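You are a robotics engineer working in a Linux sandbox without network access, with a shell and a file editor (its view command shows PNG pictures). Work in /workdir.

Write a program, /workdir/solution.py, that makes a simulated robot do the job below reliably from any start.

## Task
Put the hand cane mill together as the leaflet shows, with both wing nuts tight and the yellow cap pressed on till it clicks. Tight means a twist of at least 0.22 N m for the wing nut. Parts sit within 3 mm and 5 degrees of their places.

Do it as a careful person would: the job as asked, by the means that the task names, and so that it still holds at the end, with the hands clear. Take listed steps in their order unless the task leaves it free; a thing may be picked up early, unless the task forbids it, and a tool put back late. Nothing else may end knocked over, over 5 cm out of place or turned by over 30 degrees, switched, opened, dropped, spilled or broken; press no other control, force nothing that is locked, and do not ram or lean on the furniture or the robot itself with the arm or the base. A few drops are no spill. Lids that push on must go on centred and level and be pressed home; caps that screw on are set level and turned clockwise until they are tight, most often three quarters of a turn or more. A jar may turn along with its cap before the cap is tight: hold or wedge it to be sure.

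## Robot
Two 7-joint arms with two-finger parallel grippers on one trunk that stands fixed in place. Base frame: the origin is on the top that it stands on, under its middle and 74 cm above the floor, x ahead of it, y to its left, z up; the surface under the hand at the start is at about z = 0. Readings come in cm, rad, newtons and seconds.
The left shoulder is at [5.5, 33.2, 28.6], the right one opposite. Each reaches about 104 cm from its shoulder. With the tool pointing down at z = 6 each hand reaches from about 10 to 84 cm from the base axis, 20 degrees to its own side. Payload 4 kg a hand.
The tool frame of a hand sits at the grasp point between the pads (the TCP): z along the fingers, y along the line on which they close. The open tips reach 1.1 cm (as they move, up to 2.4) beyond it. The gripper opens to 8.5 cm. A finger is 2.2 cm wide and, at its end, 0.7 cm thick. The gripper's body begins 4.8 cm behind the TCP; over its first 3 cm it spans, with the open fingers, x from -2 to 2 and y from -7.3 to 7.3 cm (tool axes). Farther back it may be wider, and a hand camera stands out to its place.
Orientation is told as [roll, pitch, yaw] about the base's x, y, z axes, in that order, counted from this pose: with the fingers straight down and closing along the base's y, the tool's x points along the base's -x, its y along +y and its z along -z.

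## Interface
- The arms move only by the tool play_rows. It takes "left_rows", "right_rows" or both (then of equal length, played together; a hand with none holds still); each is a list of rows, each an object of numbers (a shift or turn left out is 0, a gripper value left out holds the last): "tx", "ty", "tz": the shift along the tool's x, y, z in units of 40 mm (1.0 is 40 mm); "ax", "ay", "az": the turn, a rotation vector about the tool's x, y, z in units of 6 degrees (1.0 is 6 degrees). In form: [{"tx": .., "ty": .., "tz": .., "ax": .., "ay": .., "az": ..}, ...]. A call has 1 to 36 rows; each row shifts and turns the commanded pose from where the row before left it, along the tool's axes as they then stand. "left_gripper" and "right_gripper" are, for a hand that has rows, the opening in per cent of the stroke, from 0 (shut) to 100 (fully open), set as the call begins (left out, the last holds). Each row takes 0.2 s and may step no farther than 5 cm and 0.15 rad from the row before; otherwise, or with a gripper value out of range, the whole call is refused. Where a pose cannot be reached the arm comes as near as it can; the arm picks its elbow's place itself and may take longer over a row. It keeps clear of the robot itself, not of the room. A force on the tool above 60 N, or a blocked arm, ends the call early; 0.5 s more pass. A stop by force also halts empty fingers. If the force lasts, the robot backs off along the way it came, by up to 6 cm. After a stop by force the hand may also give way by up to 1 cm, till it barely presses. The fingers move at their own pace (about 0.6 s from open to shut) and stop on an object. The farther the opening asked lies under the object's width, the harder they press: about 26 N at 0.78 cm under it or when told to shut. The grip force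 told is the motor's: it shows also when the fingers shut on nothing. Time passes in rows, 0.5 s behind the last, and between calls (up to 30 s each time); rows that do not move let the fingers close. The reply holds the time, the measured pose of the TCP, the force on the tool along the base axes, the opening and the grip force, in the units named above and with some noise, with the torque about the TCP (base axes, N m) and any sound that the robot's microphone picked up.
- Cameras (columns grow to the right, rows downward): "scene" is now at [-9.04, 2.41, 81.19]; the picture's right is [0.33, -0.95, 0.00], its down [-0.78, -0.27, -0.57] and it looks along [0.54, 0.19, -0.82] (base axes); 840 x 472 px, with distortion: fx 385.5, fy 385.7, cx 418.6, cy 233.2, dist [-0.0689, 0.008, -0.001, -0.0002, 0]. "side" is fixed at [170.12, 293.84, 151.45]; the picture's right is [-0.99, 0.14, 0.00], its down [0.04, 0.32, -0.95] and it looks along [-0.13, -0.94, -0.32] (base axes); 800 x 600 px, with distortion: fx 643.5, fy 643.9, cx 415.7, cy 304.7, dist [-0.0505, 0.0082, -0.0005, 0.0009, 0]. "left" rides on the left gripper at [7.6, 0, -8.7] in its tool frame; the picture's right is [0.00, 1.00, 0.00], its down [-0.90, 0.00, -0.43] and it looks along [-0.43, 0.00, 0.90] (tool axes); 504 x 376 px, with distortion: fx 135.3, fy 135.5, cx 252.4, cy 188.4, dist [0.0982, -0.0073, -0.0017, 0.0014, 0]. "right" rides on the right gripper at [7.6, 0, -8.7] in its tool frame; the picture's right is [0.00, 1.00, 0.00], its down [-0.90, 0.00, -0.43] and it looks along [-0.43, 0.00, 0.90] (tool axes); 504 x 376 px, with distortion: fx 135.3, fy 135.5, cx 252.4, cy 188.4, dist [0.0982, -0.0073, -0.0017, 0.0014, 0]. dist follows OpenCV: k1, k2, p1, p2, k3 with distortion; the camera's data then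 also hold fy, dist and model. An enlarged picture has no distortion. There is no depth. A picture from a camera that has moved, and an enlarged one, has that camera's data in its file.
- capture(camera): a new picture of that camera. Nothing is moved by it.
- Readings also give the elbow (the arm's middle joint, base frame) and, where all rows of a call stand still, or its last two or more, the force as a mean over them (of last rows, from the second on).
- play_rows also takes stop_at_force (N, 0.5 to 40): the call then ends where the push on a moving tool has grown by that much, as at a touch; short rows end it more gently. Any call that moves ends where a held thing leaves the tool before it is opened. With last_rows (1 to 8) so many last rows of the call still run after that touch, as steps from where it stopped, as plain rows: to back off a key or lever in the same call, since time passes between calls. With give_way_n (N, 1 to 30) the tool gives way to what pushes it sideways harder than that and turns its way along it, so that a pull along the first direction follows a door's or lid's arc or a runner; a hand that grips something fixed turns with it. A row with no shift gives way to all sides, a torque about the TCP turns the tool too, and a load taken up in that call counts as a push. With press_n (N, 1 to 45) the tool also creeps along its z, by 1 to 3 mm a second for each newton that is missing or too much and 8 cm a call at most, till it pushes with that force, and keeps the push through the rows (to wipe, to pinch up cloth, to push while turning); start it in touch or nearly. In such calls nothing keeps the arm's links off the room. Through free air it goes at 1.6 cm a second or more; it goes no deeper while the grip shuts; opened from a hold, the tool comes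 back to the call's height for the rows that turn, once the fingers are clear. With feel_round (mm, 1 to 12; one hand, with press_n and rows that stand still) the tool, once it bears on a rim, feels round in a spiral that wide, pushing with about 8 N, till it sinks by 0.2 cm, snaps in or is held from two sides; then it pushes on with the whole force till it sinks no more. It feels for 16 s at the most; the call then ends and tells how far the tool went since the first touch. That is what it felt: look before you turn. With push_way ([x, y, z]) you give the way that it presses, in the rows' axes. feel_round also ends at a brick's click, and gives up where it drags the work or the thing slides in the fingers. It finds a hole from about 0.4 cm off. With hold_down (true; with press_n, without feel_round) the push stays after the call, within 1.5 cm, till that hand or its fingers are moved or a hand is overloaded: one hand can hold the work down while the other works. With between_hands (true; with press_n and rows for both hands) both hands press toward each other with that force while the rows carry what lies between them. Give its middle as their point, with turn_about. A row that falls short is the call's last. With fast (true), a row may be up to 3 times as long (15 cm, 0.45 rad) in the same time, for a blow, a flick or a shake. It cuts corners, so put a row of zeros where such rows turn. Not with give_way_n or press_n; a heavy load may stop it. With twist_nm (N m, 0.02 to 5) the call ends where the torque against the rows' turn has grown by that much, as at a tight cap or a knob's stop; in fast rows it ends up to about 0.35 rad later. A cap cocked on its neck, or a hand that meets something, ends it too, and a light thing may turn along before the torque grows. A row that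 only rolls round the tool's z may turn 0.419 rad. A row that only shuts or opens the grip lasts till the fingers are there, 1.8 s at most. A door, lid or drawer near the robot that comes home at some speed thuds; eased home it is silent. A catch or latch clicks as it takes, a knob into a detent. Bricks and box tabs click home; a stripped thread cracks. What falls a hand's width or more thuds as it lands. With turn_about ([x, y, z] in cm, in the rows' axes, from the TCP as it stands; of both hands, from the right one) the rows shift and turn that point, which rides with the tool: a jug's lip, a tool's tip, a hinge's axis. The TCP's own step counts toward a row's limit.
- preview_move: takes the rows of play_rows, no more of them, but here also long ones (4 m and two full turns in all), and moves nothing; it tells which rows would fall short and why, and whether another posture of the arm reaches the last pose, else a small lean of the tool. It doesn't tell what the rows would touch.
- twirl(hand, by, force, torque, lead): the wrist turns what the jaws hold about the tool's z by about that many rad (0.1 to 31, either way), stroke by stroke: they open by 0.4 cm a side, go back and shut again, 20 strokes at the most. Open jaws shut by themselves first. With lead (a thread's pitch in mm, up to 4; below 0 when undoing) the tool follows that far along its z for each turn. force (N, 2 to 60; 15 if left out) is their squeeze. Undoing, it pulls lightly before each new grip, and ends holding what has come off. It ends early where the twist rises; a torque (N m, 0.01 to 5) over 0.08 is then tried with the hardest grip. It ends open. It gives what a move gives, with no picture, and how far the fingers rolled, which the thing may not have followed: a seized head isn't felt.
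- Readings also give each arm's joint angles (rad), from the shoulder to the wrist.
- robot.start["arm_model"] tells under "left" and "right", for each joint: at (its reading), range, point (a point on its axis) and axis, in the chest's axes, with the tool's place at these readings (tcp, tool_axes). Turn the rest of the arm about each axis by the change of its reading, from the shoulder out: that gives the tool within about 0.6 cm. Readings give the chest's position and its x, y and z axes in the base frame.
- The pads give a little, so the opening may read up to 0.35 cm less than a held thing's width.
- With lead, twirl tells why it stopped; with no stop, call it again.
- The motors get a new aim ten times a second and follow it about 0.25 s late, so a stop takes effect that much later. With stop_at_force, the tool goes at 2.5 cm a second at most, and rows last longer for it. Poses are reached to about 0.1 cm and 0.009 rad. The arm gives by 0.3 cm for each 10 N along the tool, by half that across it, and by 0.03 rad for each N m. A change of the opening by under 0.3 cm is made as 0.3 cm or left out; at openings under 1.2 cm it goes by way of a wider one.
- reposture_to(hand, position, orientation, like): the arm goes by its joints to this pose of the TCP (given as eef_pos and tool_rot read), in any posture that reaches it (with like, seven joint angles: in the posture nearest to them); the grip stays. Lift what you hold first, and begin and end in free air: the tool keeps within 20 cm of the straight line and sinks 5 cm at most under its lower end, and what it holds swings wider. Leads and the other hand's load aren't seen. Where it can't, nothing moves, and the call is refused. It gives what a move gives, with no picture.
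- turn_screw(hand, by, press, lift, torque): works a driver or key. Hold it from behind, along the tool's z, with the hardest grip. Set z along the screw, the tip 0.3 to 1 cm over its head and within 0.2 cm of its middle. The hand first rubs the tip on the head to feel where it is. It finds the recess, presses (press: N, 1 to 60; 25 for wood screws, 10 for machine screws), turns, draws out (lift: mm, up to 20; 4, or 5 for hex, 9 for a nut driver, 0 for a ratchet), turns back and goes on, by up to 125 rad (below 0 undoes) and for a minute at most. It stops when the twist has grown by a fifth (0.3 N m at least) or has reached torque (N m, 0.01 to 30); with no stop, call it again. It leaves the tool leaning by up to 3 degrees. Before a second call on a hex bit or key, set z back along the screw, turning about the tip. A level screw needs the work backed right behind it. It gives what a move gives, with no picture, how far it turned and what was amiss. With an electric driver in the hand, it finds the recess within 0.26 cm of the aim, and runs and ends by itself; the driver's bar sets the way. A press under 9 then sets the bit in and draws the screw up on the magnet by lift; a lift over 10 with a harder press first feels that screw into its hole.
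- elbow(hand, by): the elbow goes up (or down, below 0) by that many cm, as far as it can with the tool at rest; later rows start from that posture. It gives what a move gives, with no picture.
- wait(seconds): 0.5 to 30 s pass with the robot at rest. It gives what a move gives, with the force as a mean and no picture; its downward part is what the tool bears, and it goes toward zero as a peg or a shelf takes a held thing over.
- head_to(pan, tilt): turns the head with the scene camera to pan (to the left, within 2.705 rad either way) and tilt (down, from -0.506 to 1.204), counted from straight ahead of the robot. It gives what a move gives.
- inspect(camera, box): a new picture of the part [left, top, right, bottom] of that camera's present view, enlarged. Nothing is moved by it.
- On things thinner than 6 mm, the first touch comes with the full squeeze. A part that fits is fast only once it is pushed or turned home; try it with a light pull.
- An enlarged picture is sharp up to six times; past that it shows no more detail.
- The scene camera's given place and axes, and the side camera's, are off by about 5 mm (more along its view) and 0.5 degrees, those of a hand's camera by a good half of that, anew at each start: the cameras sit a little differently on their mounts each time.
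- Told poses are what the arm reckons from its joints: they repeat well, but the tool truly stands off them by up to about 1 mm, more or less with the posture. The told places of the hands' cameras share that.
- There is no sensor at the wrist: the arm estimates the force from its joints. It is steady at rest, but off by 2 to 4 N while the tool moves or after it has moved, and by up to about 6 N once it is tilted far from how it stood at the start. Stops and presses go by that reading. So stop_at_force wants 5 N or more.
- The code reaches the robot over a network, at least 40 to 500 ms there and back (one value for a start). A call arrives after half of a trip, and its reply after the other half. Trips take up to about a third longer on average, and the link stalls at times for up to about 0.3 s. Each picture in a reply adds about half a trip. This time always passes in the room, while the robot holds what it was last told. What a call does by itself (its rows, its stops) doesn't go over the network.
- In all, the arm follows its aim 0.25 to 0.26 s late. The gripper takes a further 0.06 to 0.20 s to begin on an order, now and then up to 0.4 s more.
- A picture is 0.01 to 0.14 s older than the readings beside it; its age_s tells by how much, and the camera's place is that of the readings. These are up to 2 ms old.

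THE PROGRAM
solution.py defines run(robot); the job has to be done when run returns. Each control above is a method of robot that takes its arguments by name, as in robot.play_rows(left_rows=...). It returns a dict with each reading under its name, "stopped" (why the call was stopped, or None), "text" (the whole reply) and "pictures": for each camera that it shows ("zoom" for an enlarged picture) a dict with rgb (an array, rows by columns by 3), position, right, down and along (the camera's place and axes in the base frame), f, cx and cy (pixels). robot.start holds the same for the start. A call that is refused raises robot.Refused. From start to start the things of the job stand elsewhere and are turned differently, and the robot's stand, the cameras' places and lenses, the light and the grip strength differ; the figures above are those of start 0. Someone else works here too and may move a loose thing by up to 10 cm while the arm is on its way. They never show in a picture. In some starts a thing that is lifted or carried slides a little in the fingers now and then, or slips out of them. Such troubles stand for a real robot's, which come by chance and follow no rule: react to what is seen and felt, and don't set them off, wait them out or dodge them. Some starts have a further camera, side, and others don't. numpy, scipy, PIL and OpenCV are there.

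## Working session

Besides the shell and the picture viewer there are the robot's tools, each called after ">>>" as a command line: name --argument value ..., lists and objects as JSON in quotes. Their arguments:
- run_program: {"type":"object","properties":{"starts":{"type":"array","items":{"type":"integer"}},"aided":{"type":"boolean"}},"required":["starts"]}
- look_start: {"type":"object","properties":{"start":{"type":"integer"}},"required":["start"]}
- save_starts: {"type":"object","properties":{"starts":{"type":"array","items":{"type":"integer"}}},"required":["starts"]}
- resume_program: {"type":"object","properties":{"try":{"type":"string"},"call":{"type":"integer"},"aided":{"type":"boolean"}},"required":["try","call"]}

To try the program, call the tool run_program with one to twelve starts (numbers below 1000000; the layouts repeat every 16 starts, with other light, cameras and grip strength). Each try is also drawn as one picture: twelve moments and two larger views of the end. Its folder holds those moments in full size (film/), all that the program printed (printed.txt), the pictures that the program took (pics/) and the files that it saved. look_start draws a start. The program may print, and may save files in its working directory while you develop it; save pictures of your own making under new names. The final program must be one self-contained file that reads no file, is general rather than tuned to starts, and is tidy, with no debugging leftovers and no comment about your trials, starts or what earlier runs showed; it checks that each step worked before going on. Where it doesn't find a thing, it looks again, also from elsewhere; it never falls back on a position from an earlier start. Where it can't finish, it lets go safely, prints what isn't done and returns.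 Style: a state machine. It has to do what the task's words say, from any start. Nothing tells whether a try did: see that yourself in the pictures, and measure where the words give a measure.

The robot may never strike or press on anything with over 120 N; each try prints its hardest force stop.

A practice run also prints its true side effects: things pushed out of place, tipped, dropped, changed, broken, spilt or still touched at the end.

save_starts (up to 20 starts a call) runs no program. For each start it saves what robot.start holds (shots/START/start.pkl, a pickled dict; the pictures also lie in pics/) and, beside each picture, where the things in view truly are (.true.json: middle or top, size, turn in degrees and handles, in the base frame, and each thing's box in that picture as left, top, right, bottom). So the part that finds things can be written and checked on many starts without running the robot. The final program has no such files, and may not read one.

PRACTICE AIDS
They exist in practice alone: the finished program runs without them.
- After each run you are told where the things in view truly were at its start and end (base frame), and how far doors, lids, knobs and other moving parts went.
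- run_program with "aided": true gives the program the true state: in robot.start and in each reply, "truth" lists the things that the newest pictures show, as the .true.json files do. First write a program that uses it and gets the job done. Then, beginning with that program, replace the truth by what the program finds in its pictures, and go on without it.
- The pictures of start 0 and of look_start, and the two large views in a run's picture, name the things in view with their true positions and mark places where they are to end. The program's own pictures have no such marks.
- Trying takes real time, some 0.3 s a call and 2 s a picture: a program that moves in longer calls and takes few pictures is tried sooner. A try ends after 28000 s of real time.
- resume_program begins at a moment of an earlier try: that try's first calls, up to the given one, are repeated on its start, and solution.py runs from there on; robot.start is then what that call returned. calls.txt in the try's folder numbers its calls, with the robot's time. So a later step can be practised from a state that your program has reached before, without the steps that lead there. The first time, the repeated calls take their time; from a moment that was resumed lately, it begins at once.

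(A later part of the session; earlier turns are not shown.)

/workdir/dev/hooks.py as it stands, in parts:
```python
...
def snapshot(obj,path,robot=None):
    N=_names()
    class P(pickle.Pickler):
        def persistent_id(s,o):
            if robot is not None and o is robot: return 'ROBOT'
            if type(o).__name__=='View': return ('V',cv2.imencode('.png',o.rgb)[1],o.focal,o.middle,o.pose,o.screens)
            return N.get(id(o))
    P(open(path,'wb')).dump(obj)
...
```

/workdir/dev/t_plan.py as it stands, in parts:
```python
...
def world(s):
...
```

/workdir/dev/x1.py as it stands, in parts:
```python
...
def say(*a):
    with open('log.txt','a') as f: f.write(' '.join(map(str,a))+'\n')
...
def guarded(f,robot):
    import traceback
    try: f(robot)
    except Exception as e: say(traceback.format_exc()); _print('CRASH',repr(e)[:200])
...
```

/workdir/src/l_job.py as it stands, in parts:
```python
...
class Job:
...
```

```bash
cd /workdir && cat src/c_shapes.py src/d_arm.py
```

```text
from b_vision import *  # DEV


# ----------------------------------------------------------------------------------------------
# The shapes of the mill's parts and of the hand. A part's origin is under its middle or its bore.
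# ----------------------------------------------------------------------------------------------
PITCH = 5.5  # from one roller to the next
POST = 12.5  # from the middle roller to a post
BOSS_TOP, POST_TOP, STUD_TOP = 4.6, 14.2, 17.0
POCKET = (-2.75, -4.5)
POCKET_FLOOR = 3.2
NECK, FLANGE = 1.3, 1.2  # the heights of a bush's two steps
STUB, SHORT_HEX, LONG_HEX = 2.0, 15.4, 17.8  # where a roller's body begins and its hexagon ends
PLATE_THICKNESS = 1.4
RACK_TOP, RACK_HOLES = 2.7, (-8.5, 0.0, 8.5)
GEAR_HEIGHT, HUB_HEIGHT = 2.4, 2.15


def rectangle(x, y, z, middle=(0.0, 0.0)):
    return [(middle[0] + a * x, middle[1] + b * y, z) for a, b in ((1, 1), (1, -1), (-1, -1), (-1, 1))]


def base_shape():
    """x runs along the rollers toward the spout's end, y away from the guide's pocket."""
    shape = Shape().box((-14.9, 14.9), (-7.06, 5.36), (0, 3.7), False).box((-8.5, 8.5), (-2.2, 2.2), (0, BOSS_TOP), False)
    shape.box((-5.73, 0.23), (-6.08, -2.92), (0, BOSS_TOP), False)
    shape.box((-17.8, 17.8), (-2.2, 0.5), (0, 1.2), False).box((9.2, 10.8), (-9.3, -7), (0, 2.6), False)  # lugs and spout
    shape.outline(rectangle(8.5, 2.2, BOSS_TOP), UP).outline(rectangle(14.9, 6.21, 3.8, (0, -0.85)), UP)
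    shape.outline(rectangle(2.55, 1.15, BOSS_TOP, POCKET), UP).outline(rectangle(2.975, 1.575, BOSS_TOP, POCKET), UP)
    for x in (-PITCH, 0, PITCH):
        shape.outline(ring(1.03, BOSS_TOP, x=x), UP)
    for x in (-POST, POST):
        shape.lathe([(0.9, 4.0), (0.9, POST_TOP)], x=x)
        shape.lathe([(0.4, POST_TOP + 0.02), (0.4, STUD_TOP - 0.1), (0.3, STUD_TOP)], x=x)
    return shape


def bush_shape():
    shape = Shape().lathe([(0.9, 0), (1.0, 0.1), (1.0, NECK - 0.01)]).lathe([(1.6, NECK), (1.6, 2.4), (1.5, 2.5)])
    return shape.outline(ring(0.63, 2.5), UP).outline(ring(0.63, 0), -UP)


def roller_shape(long):
    """With its hexagon taken as round, since the way that it is turned is seldom known."""
    top = LONG_HEX if long else SHORT_HEX
    shape = Shape().lathe([(0.5, 0), (0.6, 0.1), (0.6, STUB - 0.01)]).lathe([(2.51, STUB), (2.51, 10.0)], 32)
    shape.lathe([(0.6, 10.01), (0.6, 12.9)]).lathe([(0.55, 12.91), (0.55, top - 0.4), (0.385, top)])
    return shape.lathe([(0.4, top + 0.01), (0.4, 18.68), (0.28, 18.8)]) if long else shape


def plate_shape():
    shape = Shape().box((-14.5, 14.5), (-2.2, 2.2), (0, PLATE_THICKNESS))
    for x, radius in ((-POST, 0.44), (-PITCH, 1.03), (0, 1.03), (PITCH, 1.03), (POST, 0.44)):
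        shape.outline(ring(radius, PLATE_THICKNESS, x=x), UP).outline(ring(radius, 0, x=x), -UP)
    return shape


def nut_shape():
    shape = Shape().lathe([(0.88, 0), (0.76, 1.2)])
    wing = ((0.84, 0.28), (1.68, 0.54), (2.1, 1.88), (1.78, 2.5), (1.15, 2.5), (0.74, 1.4))
    for side in (-1, 1):
        shape.hull([(side * x, y, z) for x, z in wing for y in (-0.2, 0.2)])
    return shape.outline(ring(0.43, 0), -UP).outline(ring(0.43, 1.2), UP)


def gear_shape():
    shape = Shape().lathe([(2.54, 0), (2.54, 1.2)], 30, False).lathe([(1.3, 1.21), (1.3, 2.3), (1.2, GEAR_HEIGHT)])
    tooth = ((2.54, -0.068), (2.92, -0.031), (2.92, 0.031), (2.54, 0.068))
    teeth = np.array([(radius * math.cos(angle + off), radius * math.sin(angle + off), 0)
                      for angle in (np.arange(30) + 0.5) * PI / 15 for radius, off in tooth])
    shape.outline(teeth + 1.2 * UP, UP).outline(teeth, -UP)
    return shape.outline(ring(0.6, GEAR_HEIGHT, 6), UP).outline(ring(0.6, 0, 6), -UP)


def crank_shape():
    shape = Shape().lathe([(1.3, 0), (1.3, HUB_HEIGHT)]).box((1.0, 12.2), (-0.85, 0.85), (1.3, 2.0))
    shape.lathe([(0.77, 2.01), (1.15, 3.4), (1.15, 7.0), (0.8, 7.8)], x=11.0).lathe([(0.8, 0), (0.8, 1.29)], 6, False, x=11.0)
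    return shape.outline(ring(0.6, HUB_HEIGHT, 6), UP).outline(ring(0.6, 0, 6), -UP)


def cap_shape():
    return Shape().lathe([(1.25, 0), (1.25, 1.9), (0.95, 2.2)]).outline(ring(0.42, 0), -UP)


def guide_shape():
    shape = Shape().box((-2.5, 2.5), (-1.1, 1.1), (0, 9.0))
    for side in (-1, 1):
        shape.outline(apply(shift(0, side * 1.1, 6.45) @ turn(x=PI / 2), ring(1.5, 0)), (0, side, 0))
    return shape


def rack_shape():
    shape = Shape().box((-12, 12), (-4, 4), (0, RACK_TOP))
    for x in RACK_HOLES:
        shape.outline(ring(0.73, RACK_TOP, x=x), UP)
    return shape


def leaflet_shape():
    """The sheet on its stand, in strips. It leans back along x."""
    profile = np.linspace((0, 0.5), (15, 26.5), 6)
    shape = Shape()
    for strip in zip(profile, profile[1:]):
        shape.hull([(x + back, y, z) for x, z in strip for y in (-21, 21) for back in (0, 0.2)], False)
    for side in (-1, 1):
        shape.outline([(0, -21, 0.5), (0, 21, 0.5), (15, 21, 26.5), (15, -21, 26.5)], side * unit((-26, 0, 15)))
    return shape


def tip_reach(width):
    """How far beyond the TCP the finger tips stand at this opening."""
    return math.sqrt(5.715 ** 2 - (width / 2 - 0.55) ** 2) - 3.28


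@functools.lru_cache(64)
def finger_shape(width):
    """The fingers in the tool frame."""
    shape, tip, half = Shape(), tip_reach(width), width / 2
    face = [(side * 1.1, tip - 3.75) for side in (-1, 1)]
    face += [(side * 0.55 * (1 + math.cos(angle)), tip - 0.55 * (1 - math.sin(angle)))
             for side in (-1, 1) for angle in np.linspace(0, PI / 2, 4)]
    for side in (-1, 1):
        for layer in ((0.002, 0.15), (0.152, 0.65)):
            shape.hull([(x, side * (half + y), z) for x, z in face for y in layer])
        shape.box((-1.9, 1.9), (side * (half + 0.1), side * (half + 2.5)), (tip - 6, tip - 4.0), False)
        shape.box((-0.7, 0.7), (side * (half + 0.66), side * (half + 1.3)), (tip - 4, tip - 0.7), False)
    return shape


@functools.lru_cache(64)
def hand_shape(width):
    """The gripper behind its fingers, its camera and the wrist, in the tool frame."""
    tip, half = tip_reach(width), width / 2
    span = 6.5 + 0.1 * width
    links = ((half + 2.5, tip - 4.0), (half + 3.1, tip - 4.8), (span, -4.8), (span, -9.0), (half + 0.1, -9.0), (half + 0.1, tip - 4.0))
    shape = Shape().box((-2, 2), (-3.8, 3.8), (-8.8, -4.8)).lathe([(3.8, -8.8), (4.7, -17), (4.7, -25), (6.5, -36)], 12)
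    for side in (-1, 1):
        shape.hull([(x, side * y, z) for x in (-1.95, 1.95) for y, z in links])
    return shape.box((-5.4, 9.8), (-2, 2), (-12.4, -8.7)).box((0, 7.9), (-4.5, 4.5), (-18, -15))
from c_shapes import *  # DEV


# ----------------------------------------------------------------------------------------------
# The arms
# ----------------------------------------------------------------------------------------------
DOWN = np.diag([-1.0, 1.0, -1.0, 1.0])  # the tool's pose when its angles read zero
HALF_TURN = np.diag([-1.0, -1.0, 1.0, 1.0])
UPPER_ARM, FOREARM, WRIST_TO_TCP = 42.08, 31.43, 30.95
STROKE = 8.5
MAST_BERTH = 12.0  # how far the links keep from the axis of the mast that bears the head
PACE, TURN_PACE = 4.8, 0.145  # the longest row
MOUNT = shift(7.62, 0, -8.65) @ turn(y=-0.4445) @ turn(z=PI / 2)  # a hand's camera in its tool frame
# Postures are (azimuth, shoulder, elbow, forearm roll, wrist, hand roll), with the elbow up.
LOWEST = np.array([-2.7, -0.9, 0.25, -2.5, 0.3, -2.85])
HIGHEST = np.array([2.7, 1.75, 2.52, 2.5, 2.0, 2.85])


def lens_pixels(lens, pose, points):
    """Where points show in the whole picture of a camera with this lens data and pose."""
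    local = apply(inverse(pose), points)
    flat = np.clip(local[:, :2] / np.maximum(local[:, 2:], 1e-3), -2, 2)
    square = (flat ** 2).sum(1, keepdims=True)
    bend = lens.get("dist", (0, 0))
    return flat * (1 + bend[0] * square + bend[1] * square ** 2) * lens["f"] + (lens["cx"], lens["cy"])


def box_around(lens, pose, points):
    """The part of a camera's picture that holds the points, shaped like the whole picture."""
    size = np.array(lens["rgb"].shape[1::-1], float)
    pixels = lens_pixels(lens, pose, points)
    low, high = pixels.min(0), pixels.max(0)
    half = size / 2 * np.clip(((high - low) / size).max(), 1 / 6, 0.99)
    middle = np.clip((low + high) / 2, half, size - 1 - half)
    return [int(round(value)) for value in (*(middle - half), *(middle + half))]


class Link:
    """The robot, with its newest readings and the sounds that it has heard."""

    def __init__(self, robot):
        self.robot = robot
        self.readings = dict(robot.start)
        self.sounds = []

    def call(self, control, **arguments):
        reply = getattr(self.robot, control)(**arguments)
        self.readings.update(reply)
        self.sounds += [line for line in reply["text"].splitlines() if line.startswith("heard")]
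        return reply


class Arm:
    """One arm with its gripper and its camera."""

    def __init__(self, link, side):
        self.link, self.side = link, side
        self.sign = 1 if side == "left" else -1
        start = link.robot.start
        joints = np.array(start["arm_model"][side]["point"])
        self.shoulder = start["chest position"] + np.array([*joints[0, :2], joints[1, 2]]) @ np.array(start["chest axes"])
        self.lens = start["pictures"][side]
        self.mount, self.mount_support = MOUNT, 0.0
        self.parked = False

    def reading(self, name):
        return np.array(self.link.readings[f"{self.side}_{name}"], float)

    @property
    def pose(self):
        pose = shift(*self.reading("eef_pos"))
        pose[:3, :3] = Rotation.from_euler("xyz", self.reading("tool_rot")).as_matrix()
        return pose @ DOWN

    @property
    def width(self):
        return float(self.reading("grip_width"))

    def postures(self, poses):
        """The postures for a stack of tool poses, and by how much they stay within their limits."""
        wrist = poses[..., :3, 3] - WRIST_TO_TCP * poses[..., :3, 2] - self.shoulder
        azimuth, out = np.arctan2(wrist[..., 1], wrist[..., 0]), np.hypot(wrist[..., 0], wrist[..., 1])
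        fold = ((wrist ** 2).sum(-1) - UPPER_ARM ** 2 - FOREARM ** 2) / (2 * UPPER_ARM * FOREARM)
        elbow = np.arccos(np.clip(fold, -1, 1))
        lean = np.arctan2(out, wrist[..., 2]) - np.arctan2(FOREARM * np.sin(elbow), UPPER_ARM + FOREARM * np.cos(elbow))
        c, s, dip_c, dip_s = np.cos(azimuth), np.sin(azimuth), np.cos(lean + elbow), np.sin(lean + elbow)
        forearm = np.stack([np.stack([c * dip_c, s * dip_c, -dip_s], -1), np.stack([-s, c, 0 * c], -1),
                            np.stack([c * dip_s, s * dip_s, dip_c], -1)], -2)
        hand = forearm @ (poses @ HALF_TURN)[..., :3, :3]
        postures = np.stack([azimuth, lean, elbow, np.arctan2(hand[..., 1, 2], hand[..., 0, 2]),
                             np.arccos(np.clip(hand[..., 2, 2], -1, 1)), np.arctan2(hand[..., 2, 1], -hand[..., 2, 0])], -1)
        nearest = np.clip(-self.shoulder[0] * c - self.shoulder[1] * s, 0, out)
        off_mast = np.hypot(self.shoulder[0] + nearest * c, self.shoulder[1] + nearest * s) - MAST_BERTH
        return postures, np.minimum(np.minimum(postures - LOWEST, HIGHEST - postures).min(-1), off_mast / 20)

    def pose_in(self, posture):
        azimuth, lean, elbow, forearm_roll, wrist, hand_roll = posture
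        pose = shift(*self.shoulder) @ turn(z=azimuth) @ turn(y=lean) @ shift(z=UPPER_ARM) @ turn(y=elbow) @ shift(z=FOREARM)
        return pose @ turn(z=forearm_roll) @ turn(y=wrist) @ turn(z=hand_roll) @ shift(z=WRIST_TO_TCP) @ HALF_TURN

    def over(self, azimuth, out, z):
        """The pose that points down at that place about the shoulder, with the camera on the far side."""
        return shift(*self.shoulder[:2], z) @ turn(z=azimuth) @ shift(x=out) @ turn(z=PI) @ DOWN

    def raised(self, pose, level):
        """The pose lifted straight up to that level, or as far as the arm reaches."""
        poses = np.array([shift(z=rise) @ pose for rise in np.linspace(0, max(0.0, level - pose[2, 3]), 13)])
        return poses[max(0, np.argmin([*(self.postures(poses)[1] > 0), False]) - 1)]

    def swing(self, start, goal, hump):
        """Poses a row apart on the joints' own way from start to goal, with the arm leant back by hump on the way."""
        first, last = self.postures(np.array([start, goal]))[0]
        lean_back = hump * np.array([0, -1, 0, 0, 1, 0])
        count = 4
        while True:
            poses = [self.pose_in(first + (last - first) * t + lean_back * math.sin(PI * t)) for t in np.linspace(0, 1, count + 1)]
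            steps = [inverse(one) @ other for one, other in zip(poses, poses[1:])]
            longest = max(max(np.linalg.norm(step[:3, 3]) / PACE, np.linalg.norm(rotvec(step)) / TURN_PACE) for step in steps)
            if longest < 1:
                return [start, *poses[1:-1], goal]
            count = math.ceil(count * longest + 0.3)

    def rows_through(self, poses, pace):
        """The rows that lead from the present pose through the poses, none longer than pace."""
        rows, here = [], self.pose
        for pose in poses:
            way, twist = pose[:3, 3] - here[:3, 3], rotvec(inverse(here) @ pose)
            count = max(1, math.ceil(max(np.linalg.norm(way) / pace, np.linalg.norm(twist) / min(TURN_PACE, pace / 12))))
            for _ in range(count):
                step = here[:3, :3].T @ way / count
                values = [*step / 4.0, *np.degrees(twist / count) / 6.0]
                rows.append({name: round(float(value), 6) for name, value in zip(("tx", "ty", "tz", "ax", "ay", "az"), values)})
                here = here @ shift(*step) @ turn(*twist / count)
        return rows

    def follow(self, poses, pace=PACE, opening=None, **options):
        """Plays the rows through the poses. Gives the reason why they were stopped, if they were."""
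        rows = self.rows_through(poses, pace)
        if opening is not None:
            options[f"{self.side}_gripper"] = float(np.clip(opening / STROKE * 100, 0, 100))
        stopped = None
        while rows and not stopped:
            stopped = self.link.call("play_rows", **{f"{self.side}_rows": rows[:36]}, **options)["stopped"]
            rows = rows[36:]
        return stopped

    def grip(self, opening):
        self.follow([self.pose], opening=opening)

    def circle(self, angles, point, sink=0.0, **options):
        """Turns the hand about the vertical through the point to each of the angles in turn, sinking on the way."""
        start, way = self.pose, [0.0]
        for angle in angles:
            way += list(np.linspace(way[-1], angle, math.ceil(abs(angle - way[-1]) / (0.98 * TURN_PACE)) + 1)[1:])
        if "press_n" in options:
            options["push_way"] = [round(float(value), 4) for value in -start[2, :3]]
        depths = np.linspace(0, sink, len(way))
        return self.follow([moved(start, (0, 0, -depth, 0, 0, angle), shift(*point)) for angle, depth in zip(way, depths)][1:], **options)

    def strays_from(self, pose):
        off = inverse(pose) @ self.pose
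        return np.linalg.norm(off[:3, 3]) > 1.0 or np.linalg.norm(rotvec(off)) > 0.05

    def look(self, points=None):
        """A picture from the hand's camera: the whole of it, or an enlarged part that holds the points."""
        if points is None:
            data = self.link.call("capture", camera=self.side)["pictures"][self.side]
        else:
            data = self.link.call("inspect", camera=self.side, box=box_around(self.lens, self.pose @ MOUNT, points))["pictures"]["zoom"]
        return View(data, self.pose @ self.mount, [(finger_shape(round(self.width, 1)), self.pose)])

    def calibrate(self):
        """Finds how the camera truly sits from where the half-open fingers show."""
        fingers = finger_shape(round(self.width, 2))
        view = self.look(apply(self.pose, [(x, y * (self.width / 2 + 1.8), z) for x, z in ((-1.6, 3), (1.6, -2)) for y in (-1, 1)]))
        view.screens, view.pose = [], MOUNT
        depths = [shift(*MOUNT[:3, 2] * depth) for depth in np.linspace(-1.0, 1.0, 9)]
        fits = [fit([view], fingers, pose, np.array([0.3] * 3 + [0.004] * 3), (10, 6, 4, 3))
                for _, pose in search(view, fingers, depths, 0.8, MOUNT[:3, :2].T, keep=3)]
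        support, pose = max(((edge_support([view], fingers, pose), pose) for pose in fits), key=lambda result: result[0])
        if support > max(0.5, self.mount_support):
            self.mount, self.mount_support = inverse(pose) @ MOUNT, support
```

```bash
cd /workdir && cat dev/hooks.py dev/x1.py dev/t_plan.py dev/t_map.py dev/res.sh dev/build.py dev/r.py; cat src/f_find.py
```

```text
import pickle,io,sys,time
np.set_printoptions(precision=2,suppress=True,linewidth=200)
def _names():
    g=globals(); return {id(v):k for k,v in g.items() if isinstance(v,(type,Kind,Shape)) or type(v).__name__=='function'}|{id(h):('H',k,i) for k,v in g.items() if isinstance(v,Kind) for i,h in enumerate(v.holds)}|{id(v.shape):('S',k) for k,v in g.items() if isinstance(v,Kind)}|{id(h):('E',i) for i,h in enumerate(g.get('SEATS',()))}
def snapshot(obj,path,robot=None):
    N=_names()
    class P(pickle.Pickler):
        def persistent_id(s,o):
            if robot is not None and o is robot: return 'ROBOT'
            if type(o).__name__=='View': return ('V',cv2.imencode('.png',o.rgb)[1],o.focal,o.middle,o.pose,o.screens)
            return N.get(id(o))
    P(open(path,'wb')).dump(obj)
def restore(path,robot=None):
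    g=globals()
    class U(pickle.Unpickler):
        def persistent_load(s,k):
            if k=='ROBOT': return robot
            if isinstance(k,str): return g[k]
            if k[0]=='V': return View(dict(rgb=k[1] if k[1].ndim==3 else cv2.imdecode(k[1],1),f=k[2],cx=k[3][0],cy=k[3][1]),k[4],k[5])
            if k[0]=='E': return g['SEATS'][k[1]]
            return g[k[1]].holds[k[2]] if k[0]=='H' else g[k[1]].shape
    return U(open(path,'rb')).load()
_call=Link.call
def _counted(self,control,**kw):
    self.n=getattr(self,'n',0)+1
    r=_call(self,control,**kw)
    for l in r['text'].splitlines():
        if l.startswith('heard') or (l.startswith('stopped') and 'as much as was asked' not in l and 'torque grew' not in l): say(self.n,'*',r['clock'],l[:170])
    return r
Link.call=_counted
def delta(a,b): return np.r_[(b[:3,3]-a[:3,3]),rotvec(b@inverse(a))*100].round(2)
def fmt(x):
    if isinstance(x,np.ndarray): return '['+' '.join(f'{v:.2f}'.replace('0.','.',1) if abs(v)<1 else f'{v:.1f}' for v in x)+']'
    return f'{x:.2f}' if isinstance(x,float) else str(x)
_out=[]
def say(*a):
    with open('log.txt','a') as f: f.write(' '.join(map(str,a))+'\n')
_print=print
def print(*a,**k):
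    say('!',*a); _print(*[str(x)[:110] for x in a],**k)
def log(rig,what,view,items,*values):
    say(rig.link.n,what,*map(fmt,values))
    if view is None: return
    im=cv2.resize(view.rgb,None,fx=1.5,fy=1.5,interpolation=cv2.INTER_CUBIC).copy()
    for shape,pose in items:
        _,px,_=view.trace(shape,pose,5.0,[o for o in items if o[0] is not shape])
        for u,v in (px+0.5)*1.5-0.5: cv2.circle(im,(int(round(u)),int(round(v))),1,(255,0,255),-1)
    cv2.imwrite(f'{rig.link.n:03d}_{what}.jpg',im[...,::-1])
    snapshot((view,items),f'{rig.link.n:03d}_{what}.pkl')
def save_job(job):
    s,job.setback=job.setback,None
    snapshot(job,f'job{job.rig.link.n:03d}.pkl',job.rig.link.robot); job.setback=s
def resume(path,robot):
    job=restore('/workdir/runs/'+path,robot); job.rig.link.readings.update(robot.start); return job
def guarded(f,robot):
    import traceback
    try: f(robot)
    except Exception as e: say(traceback.format_exc()); _print('CRASH',repr(e)[:200])
_run=run
def run(robot): guarded(_run,robot)
exec(open('/workdir/dev/env.py').read())
import glob,time
class FR:
    def __init__(s,n): s.start=pickle.load(open(f'/workdir/shots/{n}/start.pkl','rb'))
def world(s):
    link=Link(FR(s)); W=World([Arm(link,'left'),Arm(link,'right')])
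    f=[f for d in sorted(glob.glob('/workdir/runs/*_start*')) if int(d.split('start')[-1])%16==s for f in sorted(glob.glob(d+'/0[345]?_views.pkl'))[:1]]
    if not f: return None
    for t in restore(f[-1])[0]:
        if t.kind in(BASE,RACK,LEAFLET): setattr(W,t.kind.name,t)
        else: W.loose.append(t)
    W.surveyed=True
    return W
if __name__=='__main__':
  for s in map(int,sys.argv[1:]):
    W=world(s); t0=time.time(); out=[]
    if W is None: continue
    for seat in SEATS:
        c=[t for t in W.loose if t.kind is seat.kind]
        if not c: out.append(seat.kind.name+' missing'); continue
        th=min(c,key=lambda t:plan(W,t,seat)[0]); o=seat.kind.name[:5]; tot=None
        for k in range(5):
            cost,leg=plan(W,th,seat); tot=cost if tot is None else tot
            if not np.isfinite(cost): o+=' FAIL'; break
            tilt=lambda T:round(math.degrees(math.acos(min(1,-T[2,2]))))
            o+=f" {leg.arm.side[0]}{cost:.1f}({tilt(th.pose@leg.grasp)}>{tilt(leg.end@leg.grasp)})"
            th.pose=leg.end; th.rest=leg.rest
            if leg.rest is None: break
        W.loose.remove(th); th.pose=seat.poses(W)[0]; W.seated.append(th)
        if tot>(7 if seat.kind is NUT else 2.5): out.append(o)
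    print(s,'; '.join(out))
exec(open('/workdir/dev/t_plan.py').read().split("if __name__")[0])
ims=[]
for s in map(int,sys.argv[1:]):
    W=world(s); K=5.5; im=np.full((int(90*K*.8),int(130*K*.9),3),255,np.uint8)
    P=lambda p:np.c_[(82-p[:,1])*K,(76-p[:,0])*K].astype(np.int32)
    if s%16==1: P=lambda p:np.c_[(72-p[:,1])*K,(90-p[:,0])*K].astype(np.int32)
    for sh,po in W.bodies():
        for c in sorted(sh.corners,key=lambda c:apply(po,c)[:,2].max()):
            q=apply(po,c); h=q[:,2].max(); g=int(max(0,220-h*14)); cv2.fillConvexPoly(im,cv2.convexHull(P(q)),(g,g,min(255,g+60)))
    for t in W.loose: cv2.putText(im,t.kind.name[:2]+(str(t.rest) if t.rest else ''),tuple(map(int,P(t.middle[None])[0]+8)),0,.4,(200,0,0))
    cv2.putText(im,str(s),(5,20),0,.8,(0,0,0)); ims.append(im)
while len(ims)%2: ims.append(ims[0]*0)
cv2.imwrite('/tmp/m.png',np.vstack([np.hstack(ims[k:k+2]) for k in range(0,len(ims),2)]))
#!/bin/bash
# dev/res.sh try call : build a solution that resumes the job snapshot
echo "JOB='$1/job$(printf %03d $2).pkl'" > /tmp/job.py; python3 /workdir/dev/build.py dev/hooks.py dev/x1.py /tmp/job.py dev/r.py
"""python3 dev/build.py [extra.py ...] [--upto letter]: joins src/*.py (and extras) into solution.py"""
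import sys,glob,re,os
args=sys.argv[1:]; upto='z'
if '--upto' in args: i=args.index('--upto'); upto=args[i+1]; del args[i:i+2]
files=[f for f in sorted(glob.glob('/workdir/src/*.py')) if os.path.basename(f)[0]<=upto]+args
out=[]
for f in files:
    lines=[l for l in open(f).read().split('\n') if not (l.rstrip().endswith("# DEV") and (not args or l.startswith("from ")))]
    out.append('\n'.join(lines).strip('\n'))
open('/workdir/solution.py','w').write('\n\n\n'.join(out)+'\n')
import py_compile; py_compile.compile('/workdir/solution.py',cfile='/tmp/x.pyc',doraise=True)
print(sum(o.count('\n')+3 for o in out),'lines')
def run(robot):
    def f(robot):
        job=resume(JOB,robot); job.run(job.choose)
    guarded(f,robot)
from e_kinds import *  # DEV


# ----------------------------------------------------------------------------------------------
# Finding things in pictures
# ----------------------------------------------------------------------------------------------
LIKELY, SURE = 0.36, 0.55  # scores of agreement
FLAT = np.array([0.6, 0.6, 0, 0, 0, 0.15])  # how far off a thing that was seen on the table may be


def colours(view, region):
    """Masks of the parts' colours in the region, told apart from the table's, which fills most of it."""
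    logs = np.log(cv2.GaussianBlur(view.smooth, (0, 0), 1.0) + 4)
    tones = np.dstack([logs[..., 0] - logs[..., 1], logs[..., 2] - logs[..., 1], logs[..., 1]])
    samples = tones[::4, ::4][region[::4, ::4]]
    table = np.array([0.09, -0.19, 0])
    for near in (0.3, 0.15, 0.08):
        close = np.abs(samples - table)[:, :2].max(1) < near
        table = np.median(samples[close], 0) if close.any() else table
    red, blue, light = np.moveaxis(tones - table, 2, 0)
    grey = (np.abs(red + 0.05) < 0.2) & (blue - red > 0.085)
    masks = dict(red=(red > 0.62) & (blue > -0.3), yellow=(blue < -0.5) & (red > 0.05), green=red < -0.35,
                 brown=(red > 0.25) & (red < 0.62) & (blue > -0.5) & (blue < -0.05),
                 table=(np.abs(red) < 0.12) & (np.abs(blue) < 0.13) & (light > -0.75),
                 black=grey & (light < -0.9), pale=grey & (light > -1.0) | (np.abs(red) < 0.2) & (blue > -0.1) & (light > 0.55))
    return {name: mask & region for name, mask in masks.items()}


def prepare(view, area):
    """Notes the colours in the part of the view that shows the area (a shape and its pose) unhidden."""
    view.region = view.cover(*area)
    for screen in view.screens:
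        view.region &= ~view.cover(*screen, 3)
    view.colours = colours(view, view.region)
    return view


def agreement(views, thing, screens=()):
    """How well the thing's edges and colour show, from 0 to 1, in the two views that show it best."""
    scores = []
    for view in views:
        inside = view.cover(*thing.body)
        if not view.clear(thing.middle[None])[0] or (inside & view.region).sum() < 30:
            continue
        around = view.cover(*thing.body, 2 + round(0.25 * thing.kind.spot * view.scale(thing.middle))) & ~inside
        mask = view.colours[thing.kind.colour]
        colour = min(1, mask[inside & view.region].mean() / thing.kind.fill) * (1 - 0.8 * mask[around].sum() / (around.sum() + 1))
        colour *= min(1, 0.4 + 3 * view.colours["table"][around].sum() / (around.sum() + 1))
        whole = view.holds(view.pixels(apply(thing.pose, thing.kind.corners))).mean()
        scores.append(edge_support([view], *thing.body, screens) * colour * (0.5 + 0.5 * whole))
    best = sorted(scores, reverse=True)[:2] or [0.0]
    return max(0.9 * best[0] if len(best) < 2 else 0.7 * best[0] + 0.3 * best[1], 0.8 * best[0])


def showing(views, thing):
    return [view for view in views if view.holds(view.pixels(thing.middle), -thing.kind.radius * view.scale(thing.middle))]


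def refit(views, thing, doubt=FLAT, reaches=(6, 4, 3), screens=()):
    near = showing(views, thing)
    thing.pose = fit(near, *thing.body, doubt, reaches, shift(*thing.middle), screens)
    thing.score = agreement(near, thing, screens)
    return thing


def guesses(view, kind, pixel, mask):
    """The ways in which a thing of this kind could make the patch of the mask at that pixel."""
    found = []
    patch = np.argwhere(mask)[:, ::-1]
    for rest, (pose, _) in enumerate(kind.rests):
        level = apply(pose, kind.middle)[2]
        spread = kind.spread(rest)
        middle, reach = pixel, spread * view.scale(view.on_level(pixel, level))
        for _ in range(4):
            near = patch[np.linalg.norm(patch - middle, axis=1) < reach]
            middle = near.mean(0) if len(near) else middle
        place = shift(*view.on_level(middle, level)[:2])
        span = max(1.5, 0.5 * spread, 0.25 * kind.radius)
        poses = [place @ turned for turned in kind.turns(rest, min(0.26, 0.75 / spread))]
        for score, best in search(view, kind.shape, poses, span, keep=2, apart=0.3):
            if score > 0.12:
                found.append(refit([view], Thing(kind, best, rest)))
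    return found


def overlap(one, other):
    """Whether two things would stand in each other."""
    apart = np.linalg.norm(one.middle - other.middle)
    if not 1.0 < apart < one.kind.radius + other.kind.radius:
        return apart <= 1.0
    hulls = [cv2.convexHull(apply(thing.pose, thing.kind.corners)[:, :2].astype(np.float32)) for thing in (one, other)]
    return cv2.intersectConvexConvex(*hulls)[0] > 0.45 * min(map(cv2.contourArea, hulls))


def candidates(view, views, kinds, known=()):
    """The likely readings of the view's coloured patches that the known things leave unexplained, fitted to all views."""
    found = []
    for colour in dict.fromkeys(kind.colour for kind in kinds):
        alike = [kind for kind in kinds if kind.colour == colour]
        size = min(kind.spot for kind in alike) * view.scale(view.on_level(view.size / 2, 0))
        mask, fresh = view.colours[colour].astype(np.uint8), [*known, *found]
        for _ in range(14):
            for thing in fresh:
                if thing.score > SURE:
                    mask[view.cover(*thing.body, 4)] = 0
            fill = cv2.GaussianBlur(mask.astype(np.float32), (0, 0), 0.9 * size)
            if fill.max() < 0.13:
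                break
            pixel = np.array(np.unravel_index(fill.argmax(), fill.shape)[::-1])
            tried = sorted((guess for kind in alike for guess in guesses(view, kind, pixel, mask)), key=lambda guess: -guess.score)
            cv2.circle(mask, pixel.tolist(), int(1.8 * size), 0, -1)
            fresh = [refit(views, guess) for guess in tried[:6] if guess.score > max(0.25, 0.6 * tried[0].score)]
            found += fresh
    return found


def rivals(thing, pool):
    """The readings of the thing's place that agree with the pictures nearly as well as it does."""
    return [other for other in pool if other.score > 0.8 * thing.score and overlap(thing, other)]


def choose(views, pool, wanted, known=()):
    """The things of the wanted kinds (one entry for each thing) that the pool of readings holds.
    Of rival readings the one wins that explains the most edges."""
    wanted, found = list(wanted), []
    pool = sorted((thing for thing in pool if thing.score > LIKELY), key=lambda thing: -thing.score)
    while pool := [thing for thing in pool if thing.kind in wanted and not any(overlap(thing, other) for other in [*known, *found])]:
        near = showing(views, pool[0])
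        found.append(max(rivals(pool[0], pool), key=lambda thing: (edge_hits(near, *thing.body) - 0.5).sum()))
        wanted.remove(found[-1].kind)
    return found


def differ(one, other):
    """Whether two readings tell of different things, or of one that lies another way."""
    if one.kind is not other.kind or one.rest != other.rest:
        return True
    period = one.kind.rests[one.rest][1]
    return period >= PI and abs(wrap(rotvec(one.pose @ inverse(other.pose))[2], period)) > 0.4
```

View /workdir/start0/pics/000_scene.png

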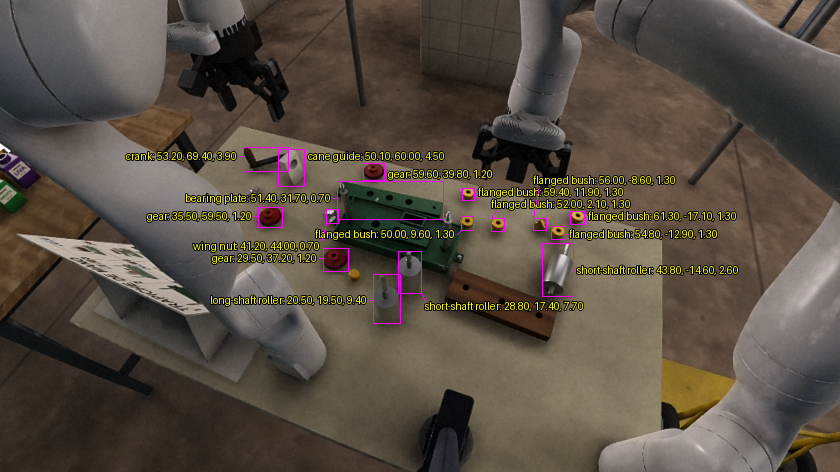

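```bash
cd /workdir && time python3 dev/t_plan.py 0 1 3 5 2 && python3 dev/t_map.py 0 1 3 && cat dev/truth.py dev/env.py; ls shots | head -50 | tr '\n' ' '; ls runs/030_start5
```

```text
0 short l6.2(25>65) l0.0(0>0); plate FAIL; wing  l11.2(0>0) l7.2(47>66) l0.3(0>0); wing  FAIL; gear l4.0(40>40); cap l6.2(40>40) l1.2(0>0)
1 short l7.3(35>55) l0.3(20>20); plate FAIL; bush l8.0(55>35) l3.1(35>55); wing  l13.6(0>0) l9.6(47>66) l0.7(0>0); wing  l17.1(40>40) l10.9(47>66) l0.7(0>0)
3 plate l7.9(20>20); wing  l9.6(47>66) l1.2(0>0); wing  l14.1(20>20) l11.1(47>66) l2.2(0>0); gear l3.7(40>40); crank FAIL; cap l6.0(20>20) l1.9(0>0)
import json,glob,math,numpy as np
BASES={0:(40,25,90),1:(39.7,10.6,45),2:(40,25,90),3:(30,25,90),4:(40,25,90),5:(40,25,90),6:(20,25,90),7:(30,25,90),8:(40,25,90),9:(40,25,90),10:(40,25,90),11:(20,25,90),12:(40,25,90),13:(35,20,90),14:(30,25,90),15:(30,25,90)}
def truth(s):
    seen={}
    for f in sorted(glob.glob(f'/workdir/shots/{s%16}/pics/*.true.json')):
        for it in json.load(open(f))['things']: seen[(it['name'],tuple(it['centre']))]=it
    return list(seen.values())
import sys; sys.path[:0]=['/workdir/src','/workdir/dev']
import glob as _g
for _f in sorted(_g.glob('/workdir/src/*.py'))+['/workdir/dev/hooks.py']:
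    exec(compile(''.join(l if not l.startswith('from ') or 'scipy' in l else '\n' for l in open(_f)),_f,'exec'))
from meas import draw,tile,bundle
from truth import truth
0 1 10 11 12 13 14 15 2 3 4 5 6 7 8 9 calls.txt
film
film.png
log.txt
pics
printed.txt
solution.py
real	0m15.324s
user	0m15.312s
sys	0m0.152s
```

View /tmp/m.png

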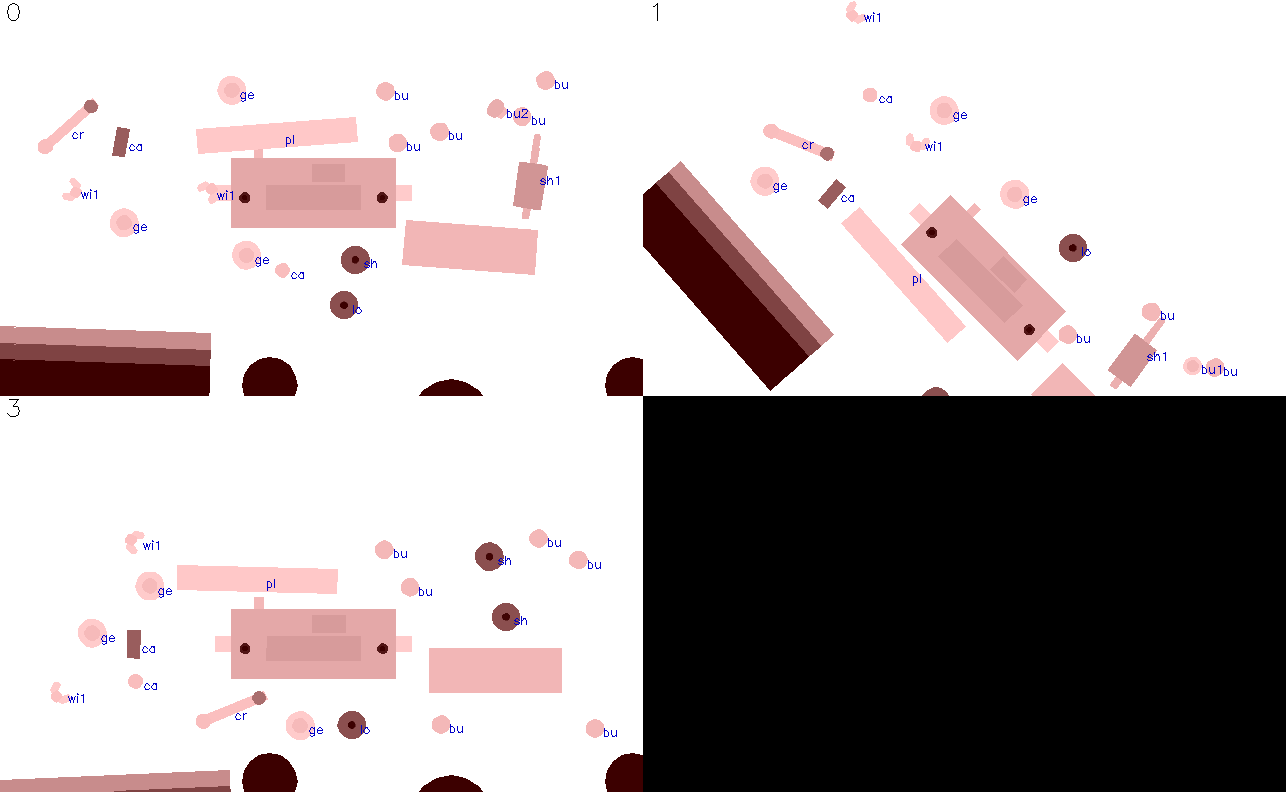

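```bash
cd /workdir && cat runs/030_start5/log.txt | tail -12; cat > dev/x2.py <<'EOF'
def run(robot):
    def f(robot):
        job=Job(robot)
        job.choose=lambda: (snapshot((job.world.things,[],[]),'world.pkl'), say('clock',job.rig.link.readings['clock']))[1]
        job.run(job.survey)
    guarded(f,robot)
EOF
python3 dev/build.py dev/hooks.py dev/x1.py dev/x2.py; df -h /workdir | tail -1; du -sh runs
```

```text
4 base 0.83
1773 lines
/dev/vda        252G  2.2G   79G   3% /
704M	runs
```

```bash
cd /workdir && cat runs/030_start5/printed.txt | head; tail -3 runs/030_start5/calls.txt | cut -c1-300; tail -5 runs/030_start3/log.txt | cut -c1-200
```

```text
Traceback (most recent call last):
  File "solution.py", line 1683, in run
    job.run(job.survey)
    ~~~~~~~^^^^^^^^^^^^
  File "solution.py", line 1575, in run
    state = state()
33 115.5 s inspect
34 119.9 s play_rows
35 120.3 s inspect
4 base 0.85
44 survey 16 18 [] [0.9, 0.91]
44 CHOOSE 0 bush 0.00 ('right', 0, 0, None)
```

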